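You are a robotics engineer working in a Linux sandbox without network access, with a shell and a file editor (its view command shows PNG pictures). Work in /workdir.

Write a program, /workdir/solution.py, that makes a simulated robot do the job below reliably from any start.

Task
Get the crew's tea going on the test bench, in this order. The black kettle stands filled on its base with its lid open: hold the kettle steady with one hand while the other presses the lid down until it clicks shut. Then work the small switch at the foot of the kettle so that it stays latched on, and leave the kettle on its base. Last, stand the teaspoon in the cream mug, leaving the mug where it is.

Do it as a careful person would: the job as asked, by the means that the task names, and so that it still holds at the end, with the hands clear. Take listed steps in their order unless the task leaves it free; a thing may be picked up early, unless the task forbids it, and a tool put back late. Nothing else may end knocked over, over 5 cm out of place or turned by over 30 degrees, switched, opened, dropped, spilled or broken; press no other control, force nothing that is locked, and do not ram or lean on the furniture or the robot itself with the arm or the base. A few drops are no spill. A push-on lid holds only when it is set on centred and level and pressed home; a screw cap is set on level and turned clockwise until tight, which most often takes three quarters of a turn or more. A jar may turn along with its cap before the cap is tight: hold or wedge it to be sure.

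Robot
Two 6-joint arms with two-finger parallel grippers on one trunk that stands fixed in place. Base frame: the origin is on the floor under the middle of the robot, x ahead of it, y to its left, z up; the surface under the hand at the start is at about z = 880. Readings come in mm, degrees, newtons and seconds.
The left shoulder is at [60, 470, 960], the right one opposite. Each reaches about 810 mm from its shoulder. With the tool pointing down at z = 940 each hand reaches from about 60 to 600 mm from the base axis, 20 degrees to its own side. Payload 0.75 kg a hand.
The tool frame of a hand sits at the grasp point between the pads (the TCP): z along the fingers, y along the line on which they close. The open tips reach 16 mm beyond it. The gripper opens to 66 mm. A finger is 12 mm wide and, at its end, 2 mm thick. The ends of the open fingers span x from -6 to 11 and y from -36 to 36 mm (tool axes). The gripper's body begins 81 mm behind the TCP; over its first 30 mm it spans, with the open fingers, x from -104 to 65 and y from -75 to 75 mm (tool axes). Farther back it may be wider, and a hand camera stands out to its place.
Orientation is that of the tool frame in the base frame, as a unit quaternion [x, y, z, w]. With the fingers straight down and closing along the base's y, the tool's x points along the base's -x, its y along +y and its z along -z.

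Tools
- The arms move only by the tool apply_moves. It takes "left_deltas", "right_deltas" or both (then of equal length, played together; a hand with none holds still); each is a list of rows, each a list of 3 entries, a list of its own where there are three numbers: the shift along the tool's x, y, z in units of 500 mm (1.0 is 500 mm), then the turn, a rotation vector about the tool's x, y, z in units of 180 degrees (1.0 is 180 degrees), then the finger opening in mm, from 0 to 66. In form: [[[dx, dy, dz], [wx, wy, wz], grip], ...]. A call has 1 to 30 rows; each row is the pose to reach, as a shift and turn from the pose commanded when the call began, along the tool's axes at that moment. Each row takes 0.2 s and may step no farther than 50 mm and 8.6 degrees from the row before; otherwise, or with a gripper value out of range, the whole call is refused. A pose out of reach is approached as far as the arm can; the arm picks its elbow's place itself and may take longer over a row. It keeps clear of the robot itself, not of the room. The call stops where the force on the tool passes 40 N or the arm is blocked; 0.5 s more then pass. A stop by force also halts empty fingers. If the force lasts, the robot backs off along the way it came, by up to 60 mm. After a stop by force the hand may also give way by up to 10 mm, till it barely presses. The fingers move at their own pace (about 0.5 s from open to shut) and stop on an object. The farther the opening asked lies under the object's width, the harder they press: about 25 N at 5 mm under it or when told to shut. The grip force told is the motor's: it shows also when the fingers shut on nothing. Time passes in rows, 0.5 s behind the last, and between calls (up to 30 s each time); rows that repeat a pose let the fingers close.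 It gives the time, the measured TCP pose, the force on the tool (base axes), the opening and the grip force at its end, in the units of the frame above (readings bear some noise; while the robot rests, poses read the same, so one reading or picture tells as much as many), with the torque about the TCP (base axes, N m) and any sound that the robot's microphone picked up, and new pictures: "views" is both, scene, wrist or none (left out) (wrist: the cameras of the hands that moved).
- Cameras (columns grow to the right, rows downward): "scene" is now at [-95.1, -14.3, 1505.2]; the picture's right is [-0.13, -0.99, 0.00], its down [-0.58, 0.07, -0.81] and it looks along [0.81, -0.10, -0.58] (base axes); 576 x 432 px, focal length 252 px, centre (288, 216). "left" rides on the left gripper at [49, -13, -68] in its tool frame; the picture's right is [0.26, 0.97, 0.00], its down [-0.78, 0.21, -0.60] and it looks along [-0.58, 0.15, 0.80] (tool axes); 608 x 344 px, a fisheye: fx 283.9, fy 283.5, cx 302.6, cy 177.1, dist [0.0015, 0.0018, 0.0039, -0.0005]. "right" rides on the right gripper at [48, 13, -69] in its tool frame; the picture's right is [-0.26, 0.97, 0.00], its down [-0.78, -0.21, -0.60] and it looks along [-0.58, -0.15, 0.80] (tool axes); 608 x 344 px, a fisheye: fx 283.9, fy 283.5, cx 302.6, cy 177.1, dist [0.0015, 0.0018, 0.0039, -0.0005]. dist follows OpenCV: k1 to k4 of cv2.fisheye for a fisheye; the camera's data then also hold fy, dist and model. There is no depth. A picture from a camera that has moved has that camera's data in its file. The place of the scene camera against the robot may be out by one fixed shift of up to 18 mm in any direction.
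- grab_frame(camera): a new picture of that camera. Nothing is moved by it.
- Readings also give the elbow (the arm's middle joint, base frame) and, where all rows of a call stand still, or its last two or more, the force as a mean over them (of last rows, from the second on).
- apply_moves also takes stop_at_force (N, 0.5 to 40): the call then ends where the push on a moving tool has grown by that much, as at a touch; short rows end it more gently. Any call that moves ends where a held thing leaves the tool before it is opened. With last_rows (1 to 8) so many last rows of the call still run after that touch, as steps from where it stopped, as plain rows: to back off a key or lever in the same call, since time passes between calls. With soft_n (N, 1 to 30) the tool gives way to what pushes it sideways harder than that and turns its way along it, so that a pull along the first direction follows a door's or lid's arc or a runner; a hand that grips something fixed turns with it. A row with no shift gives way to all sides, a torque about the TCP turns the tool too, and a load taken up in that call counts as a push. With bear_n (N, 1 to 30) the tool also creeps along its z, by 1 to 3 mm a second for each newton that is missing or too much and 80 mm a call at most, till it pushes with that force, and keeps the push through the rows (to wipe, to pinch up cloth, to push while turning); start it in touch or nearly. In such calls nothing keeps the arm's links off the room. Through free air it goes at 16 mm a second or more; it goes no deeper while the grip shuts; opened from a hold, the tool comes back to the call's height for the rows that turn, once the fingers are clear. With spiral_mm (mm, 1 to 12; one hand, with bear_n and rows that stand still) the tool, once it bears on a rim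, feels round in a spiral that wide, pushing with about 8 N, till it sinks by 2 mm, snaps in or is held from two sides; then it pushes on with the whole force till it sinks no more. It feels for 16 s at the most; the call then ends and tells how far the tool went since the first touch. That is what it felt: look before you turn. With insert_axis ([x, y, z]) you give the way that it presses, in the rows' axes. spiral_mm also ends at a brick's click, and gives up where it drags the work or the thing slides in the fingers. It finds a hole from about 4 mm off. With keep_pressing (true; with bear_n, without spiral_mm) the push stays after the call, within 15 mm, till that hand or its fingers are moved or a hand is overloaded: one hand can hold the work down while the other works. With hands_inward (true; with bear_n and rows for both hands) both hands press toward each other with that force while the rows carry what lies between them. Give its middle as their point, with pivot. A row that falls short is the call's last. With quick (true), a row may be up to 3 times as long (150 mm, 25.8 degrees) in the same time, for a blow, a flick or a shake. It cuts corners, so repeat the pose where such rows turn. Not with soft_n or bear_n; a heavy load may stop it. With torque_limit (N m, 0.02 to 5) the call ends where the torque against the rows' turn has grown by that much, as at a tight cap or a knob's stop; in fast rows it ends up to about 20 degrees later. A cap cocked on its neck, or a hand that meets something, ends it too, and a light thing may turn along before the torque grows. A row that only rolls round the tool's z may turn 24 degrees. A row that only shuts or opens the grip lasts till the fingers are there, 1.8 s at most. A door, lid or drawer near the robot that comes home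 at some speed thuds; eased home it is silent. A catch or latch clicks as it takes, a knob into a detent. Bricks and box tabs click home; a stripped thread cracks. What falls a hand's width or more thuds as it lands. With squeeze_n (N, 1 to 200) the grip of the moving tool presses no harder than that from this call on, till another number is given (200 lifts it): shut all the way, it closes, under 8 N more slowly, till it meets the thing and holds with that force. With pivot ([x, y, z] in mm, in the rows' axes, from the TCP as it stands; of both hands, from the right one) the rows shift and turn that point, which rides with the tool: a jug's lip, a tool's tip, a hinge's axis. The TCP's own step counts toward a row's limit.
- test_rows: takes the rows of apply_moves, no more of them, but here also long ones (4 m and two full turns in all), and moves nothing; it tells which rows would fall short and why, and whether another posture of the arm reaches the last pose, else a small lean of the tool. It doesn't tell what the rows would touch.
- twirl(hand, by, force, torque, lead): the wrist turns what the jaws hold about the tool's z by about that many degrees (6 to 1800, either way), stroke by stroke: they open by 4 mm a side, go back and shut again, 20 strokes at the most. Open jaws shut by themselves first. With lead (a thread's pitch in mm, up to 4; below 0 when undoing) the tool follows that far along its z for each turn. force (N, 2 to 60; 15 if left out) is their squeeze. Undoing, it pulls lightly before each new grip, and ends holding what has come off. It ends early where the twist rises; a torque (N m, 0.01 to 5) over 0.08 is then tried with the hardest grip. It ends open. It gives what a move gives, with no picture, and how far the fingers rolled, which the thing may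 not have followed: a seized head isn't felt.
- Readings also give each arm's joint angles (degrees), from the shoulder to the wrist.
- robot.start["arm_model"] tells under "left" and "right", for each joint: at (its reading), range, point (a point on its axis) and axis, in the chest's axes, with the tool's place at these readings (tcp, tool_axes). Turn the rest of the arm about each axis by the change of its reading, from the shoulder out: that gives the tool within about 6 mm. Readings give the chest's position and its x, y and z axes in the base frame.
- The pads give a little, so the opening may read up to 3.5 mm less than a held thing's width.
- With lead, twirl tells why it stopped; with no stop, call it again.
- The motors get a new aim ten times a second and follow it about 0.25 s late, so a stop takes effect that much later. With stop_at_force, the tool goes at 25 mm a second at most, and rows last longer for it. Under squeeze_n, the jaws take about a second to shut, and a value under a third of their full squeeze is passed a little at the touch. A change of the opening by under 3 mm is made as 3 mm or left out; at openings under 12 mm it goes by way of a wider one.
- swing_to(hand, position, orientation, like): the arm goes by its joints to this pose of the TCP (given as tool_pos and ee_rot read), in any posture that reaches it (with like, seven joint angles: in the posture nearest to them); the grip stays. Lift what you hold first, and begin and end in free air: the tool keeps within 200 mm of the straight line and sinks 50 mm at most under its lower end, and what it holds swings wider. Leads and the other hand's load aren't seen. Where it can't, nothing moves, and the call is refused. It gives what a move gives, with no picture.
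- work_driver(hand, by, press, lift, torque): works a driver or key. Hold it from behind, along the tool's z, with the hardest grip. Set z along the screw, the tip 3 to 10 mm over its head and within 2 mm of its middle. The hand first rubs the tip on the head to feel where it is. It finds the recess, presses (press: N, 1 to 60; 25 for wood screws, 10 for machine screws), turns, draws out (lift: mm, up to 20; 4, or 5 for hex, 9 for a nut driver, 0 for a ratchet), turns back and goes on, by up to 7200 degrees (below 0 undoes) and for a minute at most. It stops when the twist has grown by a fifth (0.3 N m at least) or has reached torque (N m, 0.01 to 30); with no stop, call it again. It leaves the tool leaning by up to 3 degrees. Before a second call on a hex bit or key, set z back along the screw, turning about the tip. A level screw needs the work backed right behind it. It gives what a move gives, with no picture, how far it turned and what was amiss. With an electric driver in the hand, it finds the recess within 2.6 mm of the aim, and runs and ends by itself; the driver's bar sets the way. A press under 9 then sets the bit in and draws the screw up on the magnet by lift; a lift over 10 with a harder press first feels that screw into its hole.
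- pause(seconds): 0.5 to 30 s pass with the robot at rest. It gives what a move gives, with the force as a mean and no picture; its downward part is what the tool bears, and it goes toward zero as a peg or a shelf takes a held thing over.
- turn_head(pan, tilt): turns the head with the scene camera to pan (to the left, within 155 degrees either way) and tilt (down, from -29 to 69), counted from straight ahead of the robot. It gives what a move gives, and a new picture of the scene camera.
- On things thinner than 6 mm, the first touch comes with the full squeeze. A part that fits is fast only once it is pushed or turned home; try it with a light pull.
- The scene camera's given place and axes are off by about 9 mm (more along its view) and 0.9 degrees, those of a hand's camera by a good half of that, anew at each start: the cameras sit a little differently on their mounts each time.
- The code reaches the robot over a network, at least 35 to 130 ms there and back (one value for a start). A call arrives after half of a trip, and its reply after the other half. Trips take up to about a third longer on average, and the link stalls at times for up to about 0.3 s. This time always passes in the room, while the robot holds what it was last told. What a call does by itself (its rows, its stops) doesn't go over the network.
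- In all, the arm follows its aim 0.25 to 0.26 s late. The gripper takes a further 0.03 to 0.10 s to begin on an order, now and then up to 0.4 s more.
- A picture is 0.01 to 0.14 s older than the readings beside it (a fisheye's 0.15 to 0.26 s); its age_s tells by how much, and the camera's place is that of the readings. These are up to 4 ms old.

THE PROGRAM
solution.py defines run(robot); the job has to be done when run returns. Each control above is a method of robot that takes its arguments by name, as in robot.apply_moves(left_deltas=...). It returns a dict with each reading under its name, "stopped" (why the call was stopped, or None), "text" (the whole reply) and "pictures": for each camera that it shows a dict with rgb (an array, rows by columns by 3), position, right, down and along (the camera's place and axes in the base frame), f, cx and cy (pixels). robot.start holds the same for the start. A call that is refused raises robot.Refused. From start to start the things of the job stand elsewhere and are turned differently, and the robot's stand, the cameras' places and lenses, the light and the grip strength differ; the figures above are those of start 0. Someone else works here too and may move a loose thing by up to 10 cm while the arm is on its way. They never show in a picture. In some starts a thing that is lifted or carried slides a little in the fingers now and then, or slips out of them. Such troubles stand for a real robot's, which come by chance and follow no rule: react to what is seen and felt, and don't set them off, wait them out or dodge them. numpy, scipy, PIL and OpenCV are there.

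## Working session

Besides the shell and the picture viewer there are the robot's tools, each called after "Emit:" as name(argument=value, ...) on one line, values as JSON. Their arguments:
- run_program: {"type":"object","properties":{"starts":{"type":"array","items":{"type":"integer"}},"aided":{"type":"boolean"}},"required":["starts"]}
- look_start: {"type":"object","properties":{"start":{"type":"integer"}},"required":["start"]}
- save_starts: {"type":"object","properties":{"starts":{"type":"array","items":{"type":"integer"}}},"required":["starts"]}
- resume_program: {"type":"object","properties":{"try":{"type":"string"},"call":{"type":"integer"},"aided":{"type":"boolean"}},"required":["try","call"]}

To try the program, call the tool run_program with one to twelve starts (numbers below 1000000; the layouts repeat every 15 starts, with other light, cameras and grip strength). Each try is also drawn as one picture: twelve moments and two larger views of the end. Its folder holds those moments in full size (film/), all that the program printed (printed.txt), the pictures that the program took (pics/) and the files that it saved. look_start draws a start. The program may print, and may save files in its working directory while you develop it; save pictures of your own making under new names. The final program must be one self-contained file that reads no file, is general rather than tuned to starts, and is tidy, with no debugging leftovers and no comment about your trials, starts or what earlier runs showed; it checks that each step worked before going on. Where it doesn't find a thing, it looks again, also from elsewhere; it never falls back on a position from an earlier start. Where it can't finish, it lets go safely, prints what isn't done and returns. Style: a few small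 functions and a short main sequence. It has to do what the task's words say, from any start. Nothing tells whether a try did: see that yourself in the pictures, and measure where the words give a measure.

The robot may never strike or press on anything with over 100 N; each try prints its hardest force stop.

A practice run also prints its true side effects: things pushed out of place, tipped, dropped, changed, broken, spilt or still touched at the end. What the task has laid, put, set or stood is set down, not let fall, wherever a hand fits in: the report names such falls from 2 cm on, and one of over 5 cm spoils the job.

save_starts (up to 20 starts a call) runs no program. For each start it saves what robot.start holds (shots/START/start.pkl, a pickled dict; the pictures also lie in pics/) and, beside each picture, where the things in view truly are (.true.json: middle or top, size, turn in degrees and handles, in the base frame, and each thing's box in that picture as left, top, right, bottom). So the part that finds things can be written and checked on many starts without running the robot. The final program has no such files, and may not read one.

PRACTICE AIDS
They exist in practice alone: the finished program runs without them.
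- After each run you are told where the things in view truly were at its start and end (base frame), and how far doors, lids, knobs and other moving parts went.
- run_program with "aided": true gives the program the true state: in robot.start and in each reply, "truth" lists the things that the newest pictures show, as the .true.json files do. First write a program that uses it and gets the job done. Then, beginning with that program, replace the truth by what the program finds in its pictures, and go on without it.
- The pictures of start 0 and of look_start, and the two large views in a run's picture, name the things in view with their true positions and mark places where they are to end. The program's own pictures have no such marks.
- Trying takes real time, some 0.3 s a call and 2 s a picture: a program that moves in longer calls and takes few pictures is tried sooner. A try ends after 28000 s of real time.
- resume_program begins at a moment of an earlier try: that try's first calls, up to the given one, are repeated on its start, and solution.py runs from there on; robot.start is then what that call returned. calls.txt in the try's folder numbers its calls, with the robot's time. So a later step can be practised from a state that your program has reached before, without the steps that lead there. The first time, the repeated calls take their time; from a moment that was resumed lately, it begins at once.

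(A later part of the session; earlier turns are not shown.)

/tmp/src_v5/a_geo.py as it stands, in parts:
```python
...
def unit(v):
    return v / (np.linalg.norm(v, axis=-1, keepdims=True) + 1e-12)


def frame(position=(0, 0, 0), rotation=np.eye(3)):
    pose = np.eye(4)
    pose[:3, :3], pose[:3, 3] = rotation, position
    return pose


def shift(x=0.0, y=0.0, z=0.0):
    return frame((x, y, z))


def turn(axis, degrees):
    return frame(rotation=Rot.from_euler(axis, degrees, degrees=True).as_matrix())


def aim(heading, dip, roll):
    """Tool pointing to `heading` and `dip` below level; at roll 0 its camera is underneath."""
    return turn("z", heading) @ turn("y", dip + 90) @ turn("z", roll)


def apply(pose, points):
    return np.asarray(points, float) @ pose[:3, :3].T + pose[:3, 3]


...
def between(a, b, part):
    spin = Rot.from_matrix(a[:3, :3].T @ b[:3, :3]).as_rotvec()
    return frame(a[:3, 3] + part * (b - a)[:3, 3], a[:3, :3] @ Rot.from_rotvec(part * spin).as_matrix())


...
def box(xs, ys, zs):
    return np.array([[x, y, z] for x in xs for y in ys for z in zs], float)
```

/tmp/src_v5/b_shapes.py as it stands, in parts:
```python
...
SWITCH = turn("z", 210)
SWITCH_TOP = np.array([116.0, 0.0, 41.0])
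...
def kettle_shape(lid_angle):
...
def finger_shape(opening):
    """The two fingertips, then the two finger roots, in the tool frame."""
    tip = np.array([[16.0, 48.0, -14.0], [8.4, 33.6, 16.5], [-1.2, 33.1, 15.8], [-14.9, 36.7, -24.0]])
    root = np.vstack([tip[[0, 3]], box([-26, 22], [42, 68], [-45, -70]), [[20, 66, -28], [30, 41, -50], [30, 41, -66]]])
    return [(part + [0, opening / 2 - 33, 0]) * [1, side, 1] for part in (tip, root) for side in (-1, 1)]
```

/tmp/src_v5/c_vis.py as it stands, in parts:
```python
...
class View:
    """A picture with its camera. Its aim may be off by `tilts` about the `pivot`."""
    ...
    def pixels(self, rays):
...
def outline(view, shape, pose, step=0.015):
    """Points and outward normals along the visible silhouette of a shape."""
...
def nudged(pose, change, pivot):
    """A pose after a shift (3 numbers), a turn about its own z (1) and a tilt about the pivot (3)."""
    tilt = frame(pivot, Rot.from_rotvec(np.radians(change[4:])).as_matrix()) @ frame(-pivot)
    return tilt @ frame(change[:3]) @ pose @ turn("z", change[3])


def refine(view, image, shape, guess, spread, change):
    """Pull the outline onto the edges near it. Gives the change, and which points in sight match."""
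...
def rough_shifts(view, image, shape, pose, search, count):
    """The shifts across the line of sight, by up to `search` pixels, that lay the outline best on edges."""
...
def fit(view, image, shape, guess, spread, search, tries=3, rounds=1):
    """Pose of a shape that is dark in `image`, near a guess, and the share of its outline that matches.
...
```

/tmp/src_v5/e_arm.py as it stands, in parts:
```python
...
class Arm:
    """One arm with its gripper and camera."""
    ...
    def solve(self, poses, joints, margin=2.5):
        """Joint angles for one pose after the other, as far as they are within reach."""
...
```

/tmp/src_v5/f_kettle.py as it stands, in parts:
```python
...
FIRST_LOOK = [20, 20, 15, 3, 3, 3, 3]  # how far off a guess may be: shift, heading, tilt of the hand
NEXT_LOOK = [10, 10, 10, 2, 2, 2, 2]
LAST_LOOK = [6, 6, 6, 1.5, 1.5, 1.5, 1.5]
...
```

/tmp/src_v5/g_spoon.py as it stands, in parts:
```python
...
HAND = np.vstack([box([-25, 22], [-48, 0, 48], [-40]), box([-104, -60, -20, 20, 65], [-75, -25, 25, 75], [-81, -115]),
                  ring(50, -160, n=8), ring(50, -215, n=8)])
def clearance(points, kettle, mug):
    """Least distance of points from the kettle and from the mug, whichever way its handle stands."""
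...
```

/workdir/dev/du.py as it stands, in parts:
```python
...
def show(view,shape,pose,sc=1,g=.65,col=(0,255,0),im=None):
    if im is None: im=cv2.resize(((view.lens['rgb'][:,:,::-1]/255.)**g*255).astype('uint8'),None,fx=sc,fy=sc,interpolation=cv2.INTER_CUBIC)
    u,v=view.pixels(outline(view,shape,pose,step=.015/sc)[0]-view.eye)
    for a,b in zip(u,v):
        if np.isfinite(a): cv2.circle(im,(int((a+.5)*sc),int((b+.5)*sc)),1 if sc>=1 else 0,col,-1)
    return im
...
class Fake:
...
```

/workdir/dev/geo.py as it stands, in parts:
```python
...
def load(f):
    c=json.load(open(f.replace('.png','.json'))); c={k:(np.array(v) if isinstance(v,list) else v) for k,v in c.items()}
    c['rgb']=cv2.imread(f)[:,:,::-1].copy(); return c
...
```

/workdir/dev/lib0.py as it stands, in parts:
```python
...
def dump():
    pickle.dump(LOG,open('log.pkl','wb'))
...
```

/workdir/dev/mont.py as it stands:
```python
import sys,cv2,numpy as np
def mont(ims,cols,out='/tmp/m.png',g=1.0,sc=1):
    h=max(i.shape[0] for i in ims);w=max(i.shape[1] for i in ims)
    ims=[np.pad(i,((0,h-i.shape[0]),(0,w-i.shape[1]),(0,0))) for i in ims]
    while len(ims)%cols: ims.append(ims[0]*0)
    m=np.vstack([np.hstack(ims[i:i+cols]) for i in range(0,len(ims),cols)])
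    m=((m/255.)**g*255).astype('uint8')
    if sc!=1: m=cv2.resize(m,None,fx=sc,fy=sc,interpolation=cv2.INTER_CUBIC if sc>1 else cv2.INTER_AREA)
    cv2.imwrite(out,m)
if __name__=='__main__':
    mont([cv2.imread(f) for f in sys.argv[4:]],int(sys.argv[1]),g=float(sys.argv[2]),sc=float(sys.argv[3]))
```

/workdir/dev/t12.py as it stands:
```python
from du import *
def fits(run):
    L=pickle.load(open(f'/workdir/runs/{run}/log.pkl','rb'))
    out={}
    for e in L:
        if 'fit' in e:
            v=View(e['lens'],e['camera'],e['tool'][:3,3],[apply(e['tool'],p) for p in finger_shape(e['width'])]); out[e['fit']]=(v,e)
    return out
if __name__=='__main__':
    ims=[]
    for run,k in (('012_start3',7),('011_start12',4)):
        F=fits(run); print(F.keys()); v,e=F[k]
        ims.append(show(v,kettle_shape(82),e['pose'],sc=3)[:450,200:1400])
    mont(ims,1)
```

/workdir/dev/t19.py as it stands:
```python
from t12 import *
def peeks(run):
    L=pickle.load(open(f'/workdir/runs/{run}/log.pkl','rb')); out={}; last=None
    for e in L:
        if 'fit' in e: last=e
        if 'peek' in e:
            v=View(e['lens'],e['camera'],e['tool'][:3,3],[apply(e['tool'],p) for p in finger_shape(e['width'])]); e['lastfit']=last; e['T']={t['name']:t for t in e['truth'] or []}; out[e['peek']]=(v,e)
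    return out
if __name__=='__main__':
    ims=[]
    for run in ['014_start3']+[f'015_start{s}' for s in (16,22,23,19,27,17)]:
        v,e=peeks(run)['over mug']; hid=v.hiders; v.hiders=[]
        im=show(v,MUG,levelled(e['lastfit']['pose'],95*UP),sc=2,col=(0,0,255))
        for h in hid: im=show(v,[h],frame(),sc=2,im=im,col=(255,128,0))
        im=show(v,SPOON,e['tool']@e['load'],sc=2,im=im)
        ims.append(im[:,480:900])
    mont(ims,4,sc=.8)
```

```bash
cd /workdir/dev; python3 rep.py $(ls ../runs | grep ^032); for d in ../runs/032*; do echo -n "${d#../runs/}: "; grep -E "^fit " $d/notes.txt | awk '{printf "%s ", $NF}'; echo; done; grep -n -B12 -A22 '!! right.*force' ../runs/032_start118/notes.txt | cut -c1-190
```

```text
032_start113 clicks 47.60 89.30 end 132.00 lamp 0.01 0.62 slant 10 load 0.68 -2 below 343 0.83 shows 0.85 minfit 0.69 rough 0.79 spoon 0.57
032_start114 clicks 47.90 92.50 end 144.60 lamp 0.01 0.49 slant 10 load 0.49 20 below 157 0.83 shows 1.77 minfit 0.7 rough 0.73 spoon 0.75
032_start115 clicks 46.00 95.00 end 139.80 lamp 0.03 0.47 slant 10 load 0.45 -4 below 176 0.49 shows 0.24 minfit 0.65 rough 0.78 spoon 0.78
032_start116 clicks 50.50 94.60 end 139.50 lamp 0.02 0.48 slant 10 load 0.65 -2 below 388 0.60 shows 0.52 minfit 0.77 rough 0.76 spoon 0.73
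032_start117 clicks 49.20 95.40 end 138.00 lamp 0.02 0.45 slant 10 load 0.67 0 below 421 0.82 shows 0.74 minfit 0.72 rough 0.54 spoon 0.79
032_start118 clicks 52.90 98.90 end 160.00 lamp 0.02 0.61 slant 10 load 0.74 -5 below 497 0.95 shows 1.30 minfit 0.84 rough 0.70 0.77 spoon 0.72
        !! right 119.90 None stopped in row 1 (right hand): the force on the tool passed its limit at 40 N (the readings are from after the stop); the commanded pose is now the measured one
      AGAIN the right hand was stopped: stopped in row 1 (right hand): the force on the tool passed its limit at 40 N (the readings are from after the stop); the commanded pose is now the measured one
032_start119 clicks 48.00 93.20 end 146.60 lamp 0.01 0.51 slant 10 load 0.53 2 below 239 0.52 shows 0.67 minfit 0.67 rough 0.67 spoon 0.64
032_start127 clicks 53.80 96.90 end 156.50 lamp -0.00 0.62 slant 10 load 0.34 27 below 0 0.00 shows 0.97 minfit 0.74 rough 0.70 spoon 0.61
032_start113: 0.99 0.99 0.86 0.74 0.86 0.90 0.69 0.83 0.86 0.86 1.00 0.92 0.89 
032_start114: 0.99 0.95 0.85 0.70 0.88 1.00 1.00 0.86 0.82 0.81 0.98 0.97 0.91 
032_start115: 0.99 0.98 0.82 0.76 0.85 0.99 0.94 0.89 0.71 0.65 0.91 0.96 0.92 
032_start116: 0.99 0.97 0.83 0.77 0.83 0.81 0.77 0.99 0.89 0.83 0.91 0.90 0.93 
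032_start117: 1.00 0.97 0.90 0.72 0.87 0.94 0.92 0.96 0.90 0.89 1.00 0.91 0.89 
032_start118: 1.00 0.97 0.85 0.84 0.92 0.96 0.96 0.89 0.90 0.90 0.95 0.91 0.86 1.00 1.00 0.90 
032_start119: 0.99 0.97 0.81 0.70 0.85 0.81 0.79 0.83 0.75 0.67 0.92 0.98 0.96 
032_start127: 0.99 0.96 0.84 0.83 0.79 0.97 0.99 0.84 0.76 0.74 0.90 0.89 0.88 
65-  end 0
66-   mv r t 111.20 [ 275.6 -129.6  955.2] err [1.4 0.6 4.2] 0.20 f [2.6 0.7 6.3] w 65.90 q [ 58.  11.  96.   0.  73. 134.]
67-fit 9 r [ 281.  -154.5  881.5] [ -2.   -0.5 -76.3] moved at tcp [2.3 0.8 0.8] 0.90
68-  end 0
69-   mv r t 113.10 [ 273.5 -131.3  906.8] err [-2.   0.4 -2.2] 0.40 f [1.1 1.7 6.6] w 38.10 q [ 58.  14. 102.  -0.  65. 134.]
70-fit 10 r [ 281.3 -155.6  881.9] [ -2.4   0.  -76. ] moved at tcp [ 0.8 -0.3  1.4] 0.90
71-  end 1
72-   mv r t 114.70 [ 275.3 -134.1  901.1] err [-0.6 -0.3 -0.9] 0.20 f [0.8 2.2 6.4] w 24.00 q [ 57.  14. 103.   0.  63. 133.]
73-   mv r t 115.70 [ 276.1 -134.5  898.2] err [ 0.2 -0.7  0.2] 0.20 f [0.8 0.7 5.3] w 24.00 q [ 57.  14. 103.   0.  62. 133.]
74-   mv r t 116.90 [ 277.  -133.6  896.8] err [1.1 0.2 2.8] 0.30 f [ 3.6  3.6 16.3] w 24.60 q [ 57.  15. 103.   0.  62. 133.]
75-   mv r t 118.10 [ 277.2 -133.5  896.8] err [1.3 0.3 6.8] 0.70 f [ 1.9 -1.9 25.5] w 25.10 q [ 57.  14. 103.  -0.  62. 133.]
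76-   mv r t 119.10 [ 277.  -133.6  896.9] err [1.1 0.2 0.9] 0.70 f [-0.6 -3.7 12.6] w 24.80 q [ 57.  14. 103.  -0.  62. 133.]
77:  !! right 119.90 None stopped in row 1 (right hand): the force on the tool passed its limit at 40 N (the readings are from after the stop); the commanded pose is now the measured one
78-AGAIN the right hand was stopped: stopped in row 1 (right hand): the force on the tool passed its limit at 40 N (the readings are from after the stop); the commanded pose is now the measu
79-   mv r t 122.70 [ 275.1 -130.7 1009.5] err [ 0.9 -0.5 -6.5] 0.50 f [ 1.2  0.9 -8.8] w 37.40 q [ 58.   9.  88.   0.  83. 134.]
80- 10 0 100 93
81- 10 14 100 282
82- 10 -14 100 584
83- 20 0 100 181
84- 20 14 100 285
85- 0 0 100 40
86- 0 14 100 317
87- 0 -14 100 307
88- 30 14 100 335
89-pinch 0 0
90-  rough 0.77 [ 270.2 -122.   880. ]
91-fit 11 r [ 276.9 -153.9  881.3] [ -1.3  -0.4 -74.6] moved at tcp [-0.8  2.4  0.5] 0.95
92-  end 0
93-   mv r t 128.50 [ 269.4 -132.6  949.3] err [-1.2 -1.4 -1.7] 0.30 f [-0.5  2.3  5.4] w 65.40 q [ 58.  11.  98.  -0.  72. 133.]
94-fit 12 r [ 279.1 -155.2  881.9] [ -1.5  -1.1 -74.9] moved at tcp [2.4 0.9 1.2] 0.91
95-  end 0
96-   mv r t 130.40 [ 273.  -132.   909.3] err [-0.   0.5  0.3] 0.50 f [0.4 1.8 5.9] w 37.40 q [ 58.  14. 102.   0.  64. 132.]
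97-fit 13 r [ 279.5 -155.2  881.6] [ -3.   -0.9 -74.4] moved at tcp [0.7 1.2 0.6] 0.86
98-  end 1
99-   mv r t 132.00 [ 273.9 -133.3  902. ] err [0.5 0.3 0. ] 0.30 f [0.7 2.3 6.3] w 23.50 q [ 58.  14. 103.  -0.  63. 132.]
```

```bash
cd /workdir/dev; cat > t55.py <<'E'
from t19 import *
import os
for run in [r for r in sorted(os.listdir('/workdir/runs')) if r[:3]>=sys.argv[1]]:
    try: L=[e for e in pickle.load(open(f'/workdir/runs/{run}/log.pkl','rb')) if 'clock' in e]
    except Exception: continue
    for i,e in enumerate(L[:-1]):
        if e['right_tool_pos'][2]<915 and e['right_grip_width']>20 and (L[i+1]['right_grip_width']<20 or L[i+1].get('stopped')) and abs(L[i+1]['right_tool_pos'][2]-e['right_tool_pos'][2])<15 and e['right_grip_width']<30:
            print(run,' | '.join(f"z{x['right_tool_pos'][2]:.1f} f{x['right_contact_force'][2]:.0f} w{x['right_grip_width']:.0f}" for x in L[i-4:i+2]), np.array(L[i+1]['right_contact_force']), L[i+1].get('stopped') and 'STOP')
E
python3 t55.py 023
```

```text
023_start105 z901.9 f6 w24 | z896.1 f4 w24 | z894.6 f9 w24 | z894.6 f15 w25 | z894.6 f9 w25 | z894.6 f8 w7 [-2.8  1.7  8.1] None
023_start105 z902.9 f5 w24 | z898.1 f-0 w24 | z897.6 f6 w24 | z895.3 f10 w25 | z895.3 f8 w24 | z895.2 f6 w7 [0.4 0.7 5.8] None
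023_start106 z903.7 f7 w24 | z897.9 f6 w24 | z896.2 f8 w24 | z896.1 f24 w24 | z896.1 f9 w24 | z896.2 f9 w7 [-2.8 -1.5  8.7] None
023_start107 z902.2 f6 w24 | z899.8 f5 w24 | z897.2 f15 w23 | z897.0 f22 w22 | z897.0 f13 w22 | z897.0 f13 w7 [ 1.9  6.  13.1] None
023_start108 z903.0 f6 w24 | z899.1 f6 w24 | z898.1 f16 w23 | z898.0 f21 w23 | z898.1 f12 w23 | z898.0 f15 w7 [ 7.3  6.3 14.7] None
023_start109 z901.8 f7 w24 | z898.1 f6 w24 | z896.1 f17 w23 | z895.9 f24 w23 | z896.0 f16 w23 | z895.8 f11 w6 [ 2.8  3.8 10.6] None
023_start109 z903.4 f6 w24 | z898.1 f7 w24 | z896.3 f14 w24 | z896.2 f25 w22 | z896.2 f17 w23 | z896.0 f12 w6 [ 3.   3.4 12. ] None
023_start110 z910.6 f7 w38 | z903.4 f7 w24 | z899.8 f9 w24 | z899.6 f20 w23 | z899.6 f14 w23 | z899.1 f7 w7 [-2.1 -0.7  7.3] None
023_start110 z910.9 f7 w38 | z903.2 f7 w24 | z899.5 f9 w24 | z899.3 f18 w23 | z899.4 f6 w24 | z899.4 f5 w6 [-1.4 -0.7  5. ] None
023_start111 z910.5 f6 w38 | z902.7 f6 w24 | z900.5 f13 w24 | z900.4 f18 w25 | z900.5 f15 w25 | z900.1 f11 w7 [ 0.2  2.  10.8] None
023_start112 z911.6 f5 w38 | z904.4 f6 w24 | z898.7 f-1 w24 | z898.5 f10 w24 | z898.6 f10 w24 | z898.4 f5 w6 [3.1 3.  5.3] None
024_start62 z903.1 f6 w24 | z900.2 f6 w24 | z897.4 f12 w24 | z897.2 f21 w23 | z897.3 f16 w23 | z897.2 f10 w7 [0.8 1.1 9.5] None
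024_start71 z909.3 f4 w38 | z905.5 f6 w24 | z899.4 f5 w24 | z899.0 f14 w24 | z899.1 f8 w24 | z898.9 f5 w7 [-1.9 -4.4  5.2] None
024_start72 z903.1 f6 w24 | z899.0 f6 w24 | z896.6 f13 w23 | z896.4 f23 w22 | z896.5 f12 w23 | z896.7 f13 w7 [ 5.7  7.2 13.2] None
025_start63 z902.2 f5 w24 | z898.9 f4 w24 | z898.2 f14 w23 | z898.0 f21 w22 | z898.0 f15 w22 | z898.1 f10 w7 [ 3.4  2.5 10.5] None
025_start75 z903.8 f6 w24 | z900.0 f5 w24 | z895.6 f6 w24 | z895.3 f5 w24 | z895.5 f2 w24 | z895.5 f1 w7 [-6.  -7.6  0.6] None
025_start87 z902.8 f7 w24 | z899.8 f7 w24 | z896.6 f12 w23 | z896.5 f24 w22 | z896.6 f13 w22 | z896.5 f14 w7 [ 4.1  6.  14.2] None
032_start113 z910.7 f6 w38 | z901.7 f7 w24 | z898.4 f9 w24 | z898.4 f19 w24 | z898.4 f14 w24 | z898.1 f8 w6 [-1.7 -1.3  7.5] None
032_start114 z909.1 f7 w38 | z902.0 f6 w24 | z898.3 f9 w24 | z898.1 f18 w23 | z898.2 f15 w23 | z898.2 f6 w7 [-2.7 -1.1  6. ] None
032_start115 z910.8 f6 w38 | z904.3 f6 w24 | z900.9 f8 w24 | z900.8 f12 w23 | z900.8 f7 w24 | z900.6 f5 w7 [ 0.6 -1.7  5.2] None
032_start116 z911.8 f6 w38 | z904.6 f0 w24 | z899.0 f8 w24 | z899.0 f7 w24 | z899.0 f6 w24 | z898.8 f9 w7 [1.6 5.1 9. ] None
032_start117 z903.7 f7 w24 | z899.1 f6 w24 | z896.9 f16 w24 | z896.6 f25 w23 | z896.8 f16 w23 | z896.7 f13 w7 [ 1.6  0.4 12.9] None
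032_start118 z901.1 f6 w24 | z898.2 f5 w24 | z896.8 f16 w25 | z896.8 f26 w25 | z896.9 f13 w25 | z896.8 f-2 w16 [-3.2 -3.2 -2. ] STOP
032_start118 z902.0 f6 w24 | z898.1 f5 w24 | z896.7 f13 w24 | z896.7 f22 w24 | z896.8 f7 w24 | z896.5 f11 w7 [ 0.1  0.8 10.8] None
032_start119 z903.1 f6 w24 | z899.1 f6 w24 | z896.5 f5 w24 | z895.1 f17 w23 | z895.2 f13 w23 | z895.0 f5 w7 [0.2 1.3 5.2] None
032_start127 z909.8 f7 w38 | z902.7 f6 w24 | z898.6 f10 w24 | z898.5 f9 w24 | z898.6 f3 w24 | z898.2 f10 w7 [2.  3.2 9.9] None
```

```bash
cd /workdir/dev; python3 - <<'E'
from t19 import *
ims=[]
for s,ks in ((113,(6,7)),(116,(6,7)),(119,(6,7))):
    for k in ks: ims.append(cv2.imread(f'/workdir/runs/032_start{s}/fit{k:02d}.jpg')[:250,130:500])
for s,ks in ((115,(12,13)),(127,(12,13)),(119,(12,13))):
    for k in ks: ims.append(cv2.imread(f'/workdir/runs/032_start{s}/fit{k:02d}.jpg')[:250,130:500])
mont(ims,4)
E
for s in 113 116 119; do grep -E "^fit [67] " ../runs/032_start$s/notes.txt; done
```

```text
fit 6 r [441.4  49.8 861.3] [ 1.8 -4.1 -4.4] moved at tcp [-21.6  10.1 -34.8] 0.90
fit 7 r [442.4  40.8 865.8] [ 0.4 -3.9 -3.6] moved at tcp [ 2.2 -8.7  6.9] 0.69
fit 6 r [493.5 109.3 880. ] [ 3.  -0.7 -3.6] moved at tcp [ 7.7 -3.1 -7.6] 0.81
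fit 7 r [484.1 107.8 880.5] [ 2.3 -1.1 -2.6] moved at tcp [-8.6 -2.4  0.7] 0.77
fit 6 r [395.1 111.6 881.7] [ 0.2 -1.9 -2.2] moved at tcp [ 5.3  2.4 -4.4] 0.81
fit 7 r [386.9 110.4 882. ] [-0.8 -1.7 -2. ] moved at tcp [-7.7 -0.   2. ] 0.79
```

View /tmp/m.png

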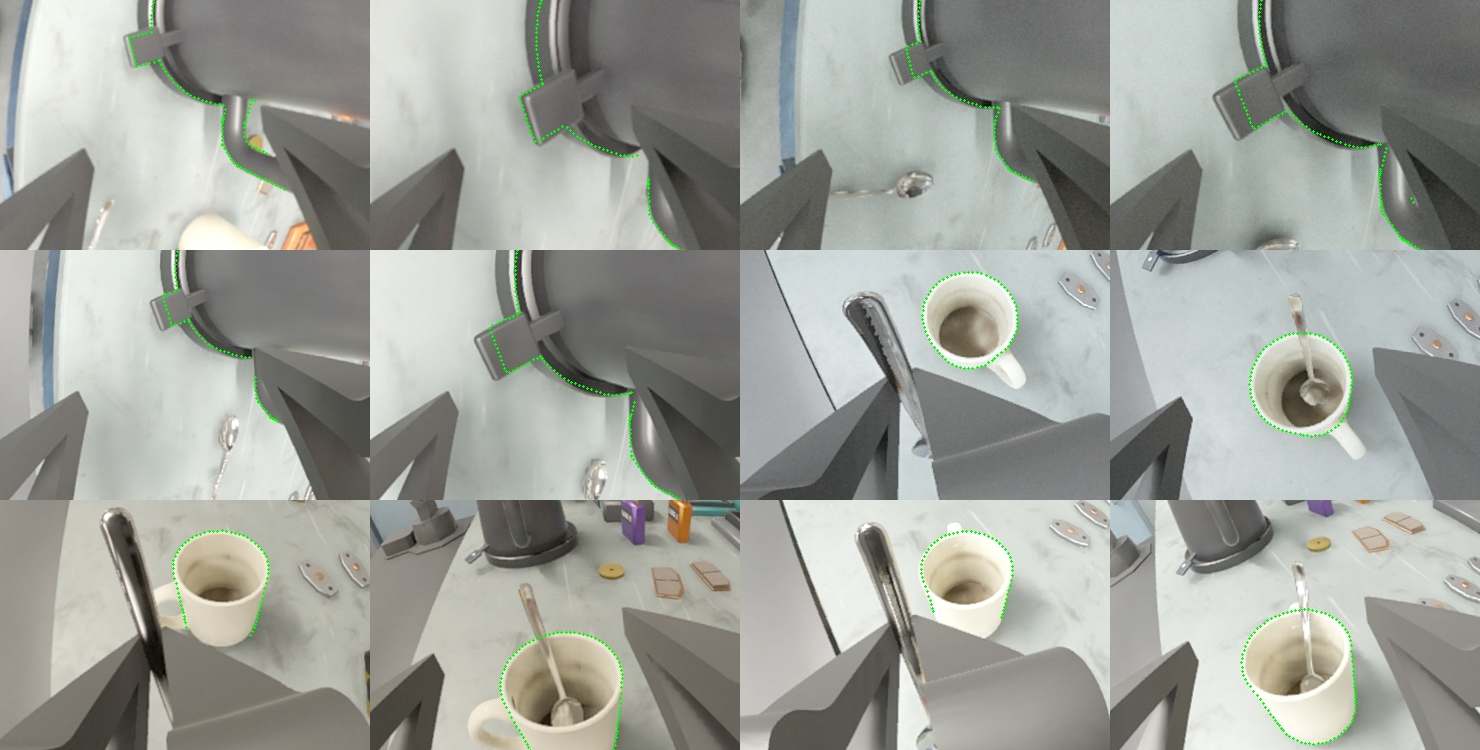

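```bash
cd /workdir/dev; cat > t56.py <<'E'
import os; os.environ['OMP_NUM_THREADS']='1'; os.environ['OPENBLAS_NUM_THREADS']='1'
from t19 import *
from multiprocessing import Pool
cv2.setNumThreads(1)
runs=[r for r in sorted(os.listdir('/workdir/runs')) if r[:3] in ('022','023','025','032')]
S=kettle_shape(0); sw=apply(SWITCH,SWITCH_TOP)
def op(v,n): return cv2.morphologyEx(v.light, cv2.MORPH_OPEN, cv2.getStructuringElement(cv2.MORPH_ELLIPSE, (n, n))) if n else v.light
def ref(run):
    F=fits(run); out=[]
    for k,sp in ((6,FIRST_LOOK),(7,NEXT_LOOK)):
        v,e=F[k]; out.append(fit(v,op(v,13),S,e['pose'],sp,45,2,6))
    return out
if os.path.exists('ref56.pkl'): REF=pickle.load(open('ref56.pkl','rb'))
else:
    with Pool(2) as P: REF=dict(zip(runs,P.map(ref,runs)))
    pickle.dump(REF,open('ref56.pkl','wb')); ims=[]
    for r in runs:
        F=fits(r); R=REF[r]
        print(r,*[f"{m:.2f} {apply(p,sw)-apply(F[k][1]['pose'],sw)}" for (p,m),k in zip(R,(6,7))],'|',apply(R[1][0],sw)-apply(R[0][0],sw))
        for (p,m),k in zip(R,(6,7)): ims.append(show(F[k][0],S,p)[:230,200:450])
    mont(ims,8,sc=.75)
E
time python3 t56.py
```

```text
022_start36 0.88 [  5.5   0.6 -10. ] 1.00 [-0.3  0.1  0.8] | [ 2.7 -2.5 14.2]
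022_start45 0.86 [  8.5  -3.8 -19.7] 1.00 [-1.5 -1.8 -2.4] | [-5.4  3.1 17.9]
022_start55 0.94 [-0.6  0.   1.2] 0.94 [-1.3  0.7  2.5] | [-1.7 -0.6  0.4]
022_start58 0.94 [ 0.5  0.  -0.7] 0.98 [-0.1  0.   0.2] | [ 1.9 -2.6  2.2]
023_start105 0.88 [ 10.   -7.9 -11.9] 0.92 [ 1.  -0.3 -1.6] | [-2.7  5.8  9.1]
023_start106 0.97 [-0.2  0.1  0.5] 0.94 [ 0.3 -0.  -0.4] | [ 1.7  1.3 -1. ]
023_start107 0.84 [ 1.7  0.6 -3.9] 1.00 [-0.8  0.2  1.6] | [-2.7 -2.9  9.4]
023_start108 0.90 [-2.1 -1.4 -2.1] 0.99 [ 0.8 -2.1 -6.3] | [ 0.2 -0.4 -5.4]
023_start109 0.87 [ 0.   0.3 -0.3] 0.93 [-0.5  0.2  1. ] | [-4.6 -1.9  2. ]
023_start110 0.88 [-7.7 -2.3  7.2] 1.00 [-1.  -1.8 -2. ] | [ 3.4 -1.3 -1.1]
023_start111 0.89 [-10.8  -5.4   4.1] 1.00 [-2.2  1.   4.2] | [ 7.1 -6.4 12.4]
023_start112 0.92 [ 0.3 -1.8 -7.1] 0.92 [ 1.2 -4.2 -5.9] | [ 4.9 -5.4 11. ]
025_start63 0.92 [-1.6 -0.   2.8] 0.99 [-0.   0.  -0.1] | [-2.   0.6 -4.2]
025_start75 0.96 [ 0.1 -0.   0.1] 0.94 [ 0.8 -0.2 -1.3] | [ 6.6 -0.3 -1.3]
025_start87 0.97 [-0.7 -0.   1.5] 0.99 [-0.1  0.1  0.2] | [ 3.3 -0.7  0.4]
032_start113 0.88 [ 2.9  0.3 -5.1] 0.80 [-6.9 -3.8  3.9] | [ -8.  -13.6  15.2]
032_start114 0.97 [-0.3  0.2  0.3] 1.00 [-0.2  0.   0.5] | [-0.7 -1.8  1.2]
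032_start115 0.93 [-0.2  0.3  0.5] 0.93 [-0.7  0.4  1.3] | [-1.1 -0.9  1. ]
032_start116 0.97 [-16.2  -7.5   4.5] 0.95 [-11.2  -5.6   1.2] | [-3.7 -0.8 -2.7]
032_start117 0.75 [ 0.9 -0.1 -1.1] 0.87 [-2.1  1.7  3.5] | [-6.5  2.3 10.8]
032_start118 0.99 [ 0.4 -1.1 -6.8] 0.94 [ 0.3 -1.8 -5.4] | [-0.5 -0.5  3.3]
032_start119 0.97 [-15.2  -5.7   6.9] 0.93 [-12.3  -2.7   7.9] | [-5.1  2.2  2.6]
032_start127 0.91 [  6.   -0.  -10.2] 0.98 [-1.3  0.3  2.3] | [-0.8 -2.1 18.2]
real	0m36.909s
user	1m3.327s
sys	0m1.775s
```

View /tmp/m.png

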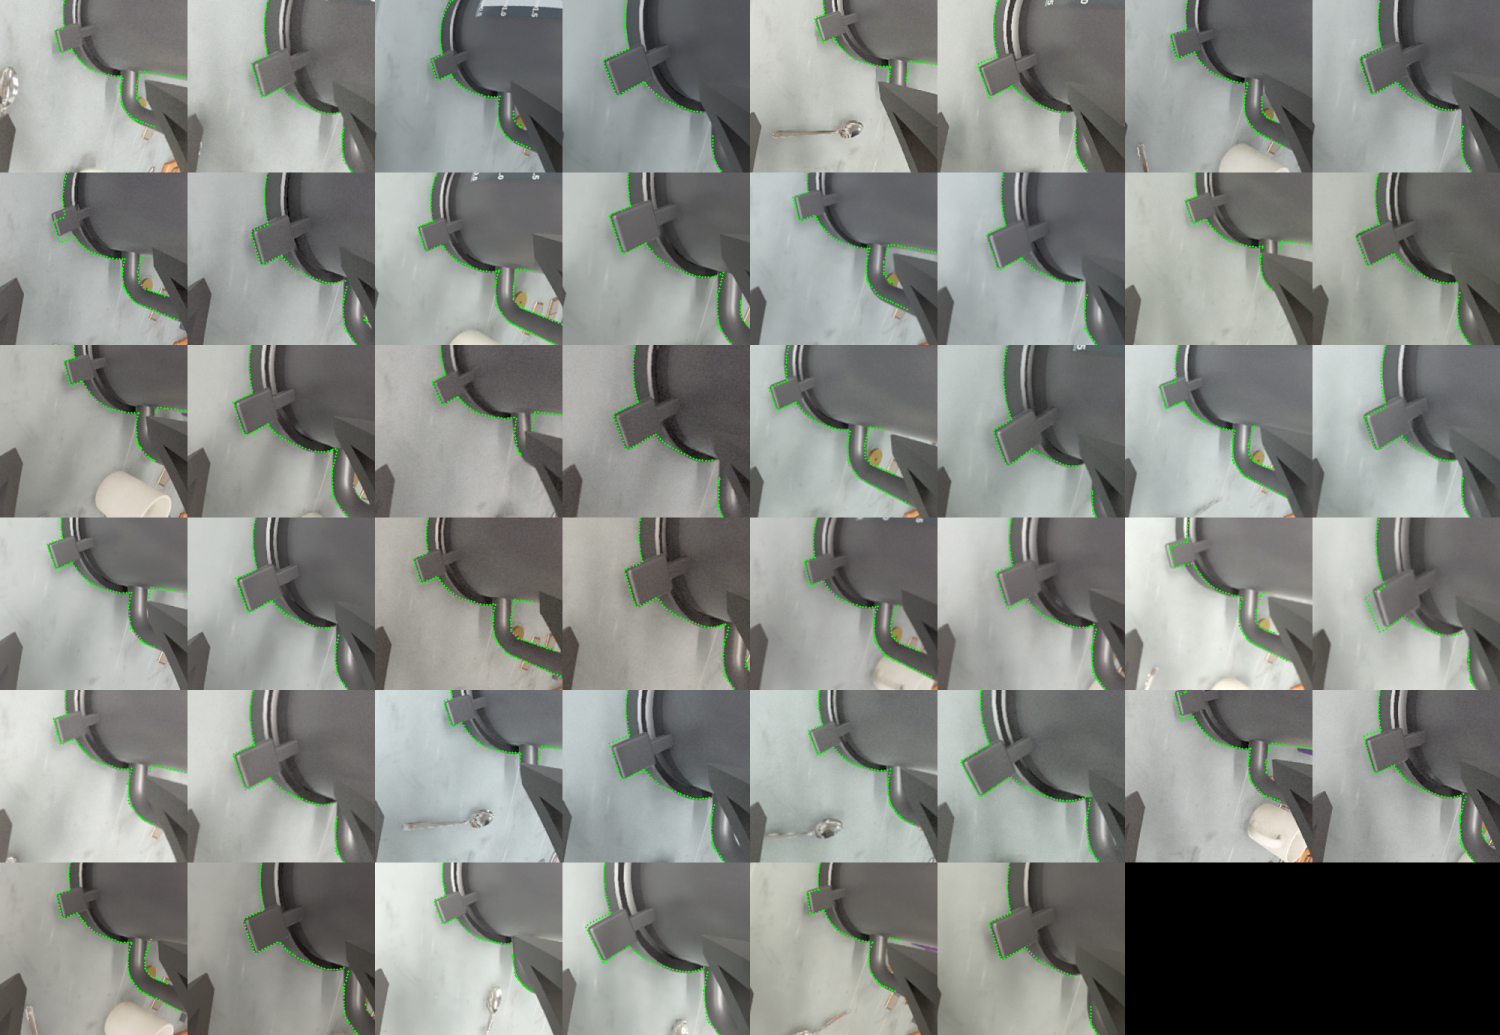

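```bash
cd /workdir/dev; cat > t57.py <<'E'
from t56 import *
def fit4(view, image, shape, guess, spread, search, tries=3, rounds=1, pen=0):
    spread, change = np.array(spread, float), np.zeros(7)
    results = []
    for jolt in [0, *np.random.default_rng(0).normal(0, spread, (rounds - 1, 7))]:
        for move in rough_shifts(view, image, shape, nudged(guess, change + jolt, view.pivot), search, tries):
            results.append(refine(view, image, shape, guess, spread, change + jolt + move))
        if not results: return guess,0
        change, matches = max(results, key=lambda r: r[1].sum() - pen*(~r[1]).sum() - np.sum((r[0] / spread) ** 2))
    return nudged(guess, change, view.pivot), matches.sum() / max(len(matches), 20)
def refs(run):
    F=fits(run)
    if run[-3:] in ('113',): return None
    return [REF[run][i][0] if run[-3:] in ('116','119') else F[6+i][1]['pose'] for i in (0,1)]
def job(a):
    run,n,kw=a; R=refs(run); F=fits(run); out=[]; rng=np.random.default_rng(int(run.split('t')[-1]))
    if R is None: return []
    for i,sp in enumerate((FIRST_LOOK,LAST_LOOK)):
        v,e=F[6+i]; im=op(v,n)
        for t in range(3):
            g=e['guess'] if t==0 else nudged(R[i],rng.normal(size=7)*np.array(sp)*(.4,.8)[i],v.pivot)
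            t0=time.process_time(); p,m=fit4(v,im,S,g,sp,4.5*sp[0],**kw); d=apply(p,sw)-apply(R[i],sw)
            out.append((i,np.linalg.norm(d[:2]),abs(d[2]),time.process_time()-t0))
    return out
def bench(n,**kw):
    with Pool(2) as P: R=np.array(sum(P.map(job,[(r,n,kw) for r in runs]),[]))
    print(n,kw,*[f'| xy {np.sort(R[R[:,0]==i,1])[::-1][[0,2,5,10]]} z {np.sort(R[R[:,0]==i,2])[::-1][[0,2,5,10]]}' for i in (0,1)],'t %.2f'%R[:,3].mean(),flush=True)
if __name__=='__main__':
    for a in sys.argv[1:]: eval('bench('+a+')')
E
time python3 t57.py 0 11 "0,pen=2,tries=2,rounds=4" "9,pen=2,tries=2,rounds=4" "13,pen=2,tries=2,rounds=4" "0,pen=4,tries=2,rounds=4"
```

```text
0 {} | xy [19.  16.2  7.2  4.8] z [14.1 11.5  9.5  6.6] | xy [14.2 12.6  2.6  1.9] z [8.  7.2 3.5 3.1] t 0.32
11 {} | xy [17.6 12.7  7.6  2.2] z [19.7 10.3  8.4  6.9] | xy [13.5  5.1  2.6  2.2] z [8.3 5.1 4.  3.2] t 0.31
0 {'pen': 2, 'tries': 2, 'rounds': 4} | xy [19.2 16.7  7.2  5. ] z [14.1 11.9  9.5  7.5] | xy [12.5  2.7  2.3  1.7] z [7.9 3.9 3.4 2.7] t 0.89
9 {'pen': 2, 'tries': 2, 'rounds': 4} | xy [13.2 12.3  6.   2.1] z [10.5 10.   8.   6.8] | xy [13.   4.1  2.3  2. ] z [6.2 5.8 4.7 3.3] t 0.87
13 {'pen': 2, 'tries': 2, 'rounds': 4} | xy [12.5 12.   8.3  5.7] z [19.6 10.3 10.   7. ] | xy [13.1  4.2  2.8  2.1] z [6.7 5.  4.3 3.4] t 0.89
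0 {'pen': 4, 'tries': 2, 'rounds': 4} | xy [27.5 17.9  7.2  5. ] z [14.1 11.9  9.5  8.6] | xy [14.3  2.7  2.3  1.7] z [7.9 4.5 3.5 3. ] t 0.87
real	5m7.342s
user	9m40.042s
sys	0m17.851s
```

```bash
cd /workdir/dev; cat > t58.py <<'E'
from t56 import *
v0,e=fits('032_start114')[6]
on_switch = SWITCH @ frame(SWITCH_TOP) @ aim(180, 55, 90) @ shift(-3.5, 0, -16)
near = shift(z=8) @ on_switch @ shift(z=-45)
def virt(tool):
    M=tool@np.linalg.inv(e['tool']); L=dict(e['lens']); L['position']=apply(M,L['position'])
    for k in ('right','down','along'): L[k]=M[:3,:3]@np.array(L[k])
    return View(L,e['camera'],tool[:3,3],[apply(tool,p) for p in finger_shape(66)])
def info(v,sp):
    P,N=outline(v,S,frame()); u,w=v.pixels(P-v.eye); ok=(u>5)&(u<603)&(w>5)&(w<339); P,N=P[ok],N[ok]
    J=np.array([np.sum(unit(apply(nudged(frame(),c,v.pivot),P)-v.eye)*N,1)*v.f for c in np.eye(7)*.01]).T/.01
    C=np.linalg.inv(J.T@J/16+np.diag(1/np.array(sp)**2.)); G=np.array([(apply(nudged(frame(),c,v.pivot),sw)-sw) for c in np.eye(7)*.01]).T/.01
    return len(P),np.sqrt(np.diag(G@C@G.T))
A=Arm(Fake(0),'right'); ims=[]
for name in ['on_switch@shift(z=-130)','on_switch@shift(z=-150)@turn("y",22)','on_switch@shift(0,0,-160)@turn("y",24)@turn("x",-15)','on_switch@shift(0,0,-160)@turn("y",24)@turn("x",12)','shift(-150,-170,200)@aim(68,25,140)','shift(-170,-150,180)@aim(62,22,120)','near','near@turn("y",15)','near@shift(25,0,-15)']:
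    T=eval(name); v=virt(T); im=np.full((344,608,3),60,'uint8'); hid=v.hiders
    im=show(v,S,frame(),im=im); v.hiders=[]
    for h in hid: im=show(v,[h],frame(),im=im,col=(255,128,0))
    v.hiders=hid; ims.append(im)
    ok=[len(A.solve([shift(x,y,880)@shift(-130,-200,240)@aim(60,50,130),shift(x,y,880)@T,shift(x,y,880)@near],A.home+[30,10,0,30,-30,110],margin=6)) for x,y in ((370,50),(370,150),(520,50),(420,150),(470,100))]
    print(name,T[:3,3],T[:3,2]*100,*info(v,FIRST_LOOK if name[0]!='n' else LAST_LOOK),ok)
mont(ims,3,sc=.7)
E
python3 t58.py
```

```text
on_switch@shift(z=-130) [-171.2 -102.9  160.6] [ 49.7  28.7 -81.9] 103 [1.7 0.9 3. ] [3, 3, 3, 3, 3]
on_switch@shift(z=-150)@turn("y",22) [-181.2 -108.6  177. ] [ 27.3  59.  -76. ] 149 [1.1 1.1 2.1] [3, 3, 3, 3, 3]
on_switch@shift(0,0,-160)@turn("y",24)@turn("x",-15) [-186.1 -111.5  185.2] [ 42.5  69.9 -57.4] 197 [1.2 1.2 2. ] [3, 3, 3, 3, 3]
on_switch@shift(0,0,-160)@turn("y",24)@turn("x",12) [-186.1 -111.5  185.2] [  9.7  51.6 -85.1] 104 [1.6 1.2 3.7] [3, 3, 3, 3, 3]
shift(-150,-170,200)@aim(68,25,140) [-150. -170.  200.] [ 34.   84.  -42.3] 161 [1.  1.1 1. ] [3, 1, 3, 3, 3]
shift(-170,-150,180)@aim(62,22,120) [-170. -150.  180.] [ 43.5  81.9 -37.5] 190 [1.2 1.3 1.7] [1, 1, 3, 1, 3]
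near [-129.   -78.5   99. ] [ 49.7  28.7 -81.9] 99 [1.5 0.6 2.6] [3, 3, 3, 3, 3]
near@turn("y",15) [-129.   -78.5   99. ] [ 35.   50.1 -79.1] 117 [0.9 0.5 2. ] [3, 3, 3, 3, 3]
near@shift(25,0,-15) [-149.   -61.2  111.3] [ 49.7  28.7 -81.9] 105 [1.7 1.  2.7] [3, 3, 3, 3, 3]
```

View /tmp/m.png

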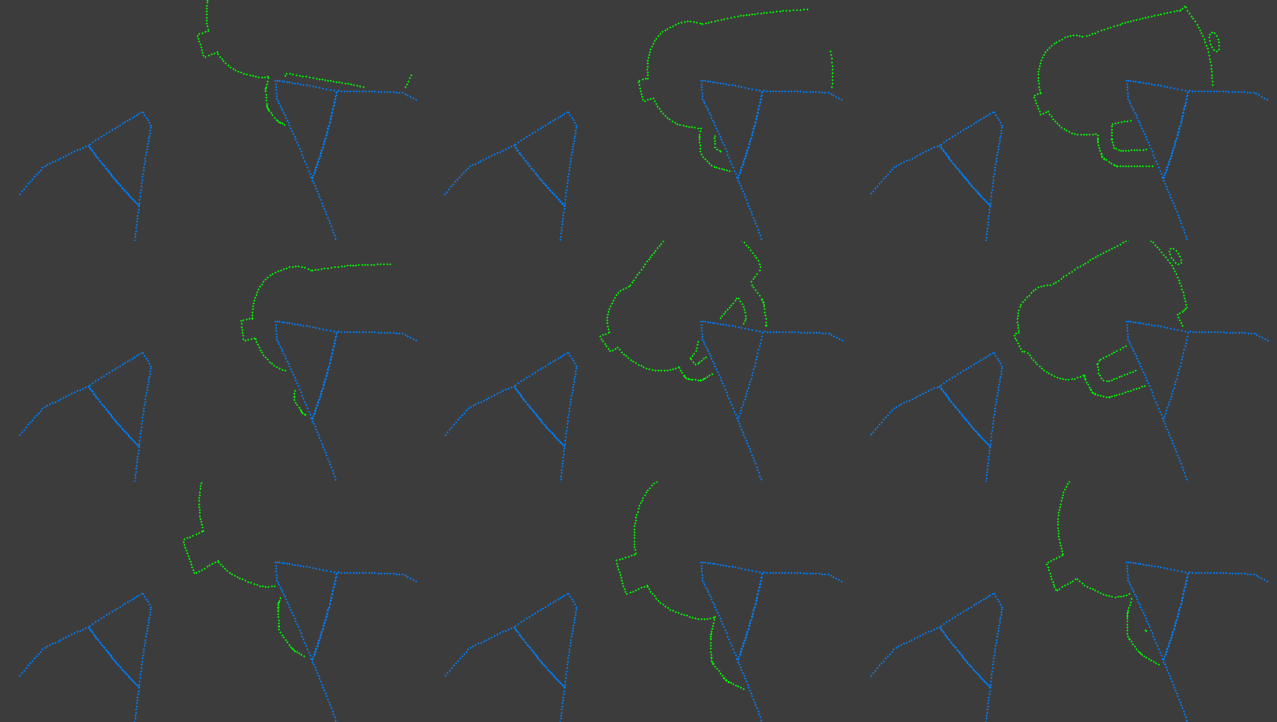

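```bash
cd /workdir/dev; cat > t59.py <<'E'
from du import *
A=Arm(Fake(0),'right')
on_switch = SWITCH @ frame(SWITCH_TOP) @ aim(180, 55, 90) @ shift(-3.5, 0, -16)
near = shift(z=8) @ on_switch @ shift(z=-45)
st=on_switch@shift(0,0,-160)@turn("y",24)@turn("x",-12)
for x,y in ((370,50),(370,150),(520,50),(420,150),(470,100),(330,0),(560,0),(330,200)):
  for wp in (0,1):
    K=shift(x,y,880); poses=[A.pose]+[K@shift(-130,-200,240)@aim(60,50,130)]*wp+[K@st,K@near]
    line=[between(a,b,t) for a,b in zip(poses,poses[1:]) for t in np.linspace(0,1,21)[1:]]
    P=np.array(A.solve(line,A.home,1))
    cl=min(clearance(apply(p,np.vstack([box([-5,10],[-36,36],[16]),HAND])),K,shift(2000)) for p in line[:-20])
    print(x,y,wp,len(P),len(line),'min q4',P[:,4].min().round(),'max',P[:,4].max().round(),'step',abs(np.diff(P,axis=0)).max().round(),P[-21].round(),'clear',cl.round())
E
python3 t59.py
```

```text
370 50 0 40 40 min q4 29.0 max 108.0 step 15.0 [ 80. -14. 119. -34.  29. 159.] clear 103.0
370 50 1 60 60 min q4 29.0 max 109.0 step 9.0 [ 81. -14. 119. -34.  29. 159.] clear 86.0
370 150 0 40 40 min q4 32.0 max 108.0 step 11.0 [ 83.   4.  99. -35.  32. 160.] clear 103.0
370 150 1 60 60 min q4 32.0 max 108.0 step 8.0 [ 83.   4.  99. -35.  32. 160.] clear 86.0
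520 50 0 40 40 min q4 24.0 max 108.0 step 8.0 [ 54.  -3. 107.  12.  24. 100.] clear 103.0
520 50 1 60 60 min q4 24.0 max 108.0 step 6.0 [ 54.  -3. 107.  12.  24. 100.] clear 86.0
420 150 0 40 40 min q4 29.0 max 108.0 step 12.0 [ 76.   6.  96. -26.  29. 147.] clear 103.0
420 150 1 60 60 min q4 29.0 max 108.0 step 7.0 [ 76.   6.  96. -26.  29. 147.] clear 86.0
470 100 0 40 40 min q4 24.0 max 108.0 step 12.0 [ 66.   0. 103. -10.  24. 128.] clear 103.0
470 100 1 60 60 min q4 24.0 max 108.0 step 7.0 [ 66.   0. 103. -10.  24. 128.] clear 86.0
330 0 0 40 40 min q4 35.0 max 108.0 step 15.0 [ 89. -24. 128. -41.  35. 169.] clear 100.0
330 0 1 60 60 min q4 35.0 max 109.0 step 10.0 [ 89. -24. 128. -41.  35. 169.] clear 86.0
560 0 0 40 40 min q4 27.0 max 107.0 step 6.0 [ 43.  -5. 110.  30.  27.  77.] clear 103.0
560 0 1 60 60 min q4 27.0 max 108.0 step 5.0 [ 43.  -5. 110.  30.  27.  77.] clear 86.0
330 200 0 40 40 min q4 38.0 max 108.0 step 10.0 [ 89.  13.  87. -38.  38. 166.] clear 103.0
330 200 1 60 60 min q4 38.0 max 108.0 step 8.0 [ 89.  13.  87. -38.  38. 165.] clear 86.0
```

```bash
cd /workdir/dev; cat >> t59.py <<'E'
print(A.limits.T)
for name in ('on_switch@shift(z=-130)','on_switch@shift(0,0,-170)@turn("y",20)@turn("x",-8)','on_switch@shift(20,-15,-170)@turn("y",17)@turn("x",-8)','on_switch@shift(0,0,-170)@turn("y",21)@turn("x",-8)@turn("z",-15)','near'):
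  st=eval(name); print(name)
  for x,y in ((370,50),(370,150),(520,50),(330,0)):
    K=shift(x,y,880); poses=[A.pose,K@st]
    line=[between(a,b,t) for a,b in zip(poses,poses[1:]) for t in np.linspace(0,1,21)[1:]]
    P=np.array(A.solve(line,A.home,1)); print('  ',len(P),P[-1].round(),end='')
  print()
E
python3 t59.py | tail -12; sed -i "s/^for name in \[.*/for name in ['on_switch@shift(0,0,-170)@turn(\"y\",20)@turn(\"x\",-8)','on_switch@shift(20,-15,-170)@turn(\"y\",17)@turn(\"x\",-8)','on_switch@shift(0,0,-170)@turn(\"y\",21)@turn(\"x\",-8)@turn(\"z\",-15)']:/" t58.py; python3 t58.py
```

```text
[[-175. -104.    2. -175. -105. -175.]
 [ 175.   70.  178.  175.  126.  175.]]
on_switch@shift(z=-130)
   20 [ 84.   1.  99. -32.  61. 155.]   20 [ 85.  21.  72. -30.  68. 152.]   20 [ 62.  10.  88. -22.  54. 131.]   20 [ 90.  -8. 110. -34.  63. 162.]
on_switch@shift(0,0,-170)@turn("y",20)@turn("x",-8)
   20 [ 82. -13. 114. -29.  38. 153.]   20 [ 84.   5.  93. -29.  42. 154.]   20 [ 56.  -3. 103.   2.  33. 109.]   20 [ 90. -23. 123. -34.  44. 162.]
on_switch@shift(20,-15,-170)@turn("y",17)@turn("x",-8)
   20 [ 87. -10. 112. -36.  43. 162.]   20 [ 88.   9.  90. -34.  46. 160.]   20 [ 62.  -2. 103. -10.  34. 123.]   20 [ 96. -19. 120. -40.  49. 171.]
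on_switch@shift(0,0,-170)@turn("y",21)@turn("x",-8)@turn("z",-15)
   20 [ 81. -13. 114. -28.  37. 137.]   20 [ 84.   5.  94. -28.  40. 138.]   20 [ 55.  -3. 103.   5.  32.  92.]   20 [ 89. -24. 123. -34.  42. 146.]
near
   20 [ 78.  10. 100. -34.  50. 155.]   20 [ 80.  29.  72. -31.  60. 151.]   20 [ 59.  20.  85. -23.  46. 131.]   20 [ 83.   0. 113. -36.  50. 163.]
on_switch@shift(0,0,-170)@turn("y",20)@turn("x",-8) [-191.1 -114.4  193.4] [ 39.2  61.7 -68.2] 182 [1.2 1.3 2.1] [3, 3, 3, 3, 3]
on_switch@shift(20,-15,-170)@turn("y",17)@turn("x",-8) [-211.7 -103.2  184.8] [ 42.4  57.9 -69.6] 175 [1.4 1.5 2.2] [3, 3, 3, 3, 3]
on_switch@shift(0,0,-170)@turn("y",21)@turn("x",-8)@turn("z",-15) [-191.1 -114.4  193.4] [ 38.1  62.9 -67.7] 205 [1.3 1.3 2. ] [3, 3, 3, 3, 3]
```

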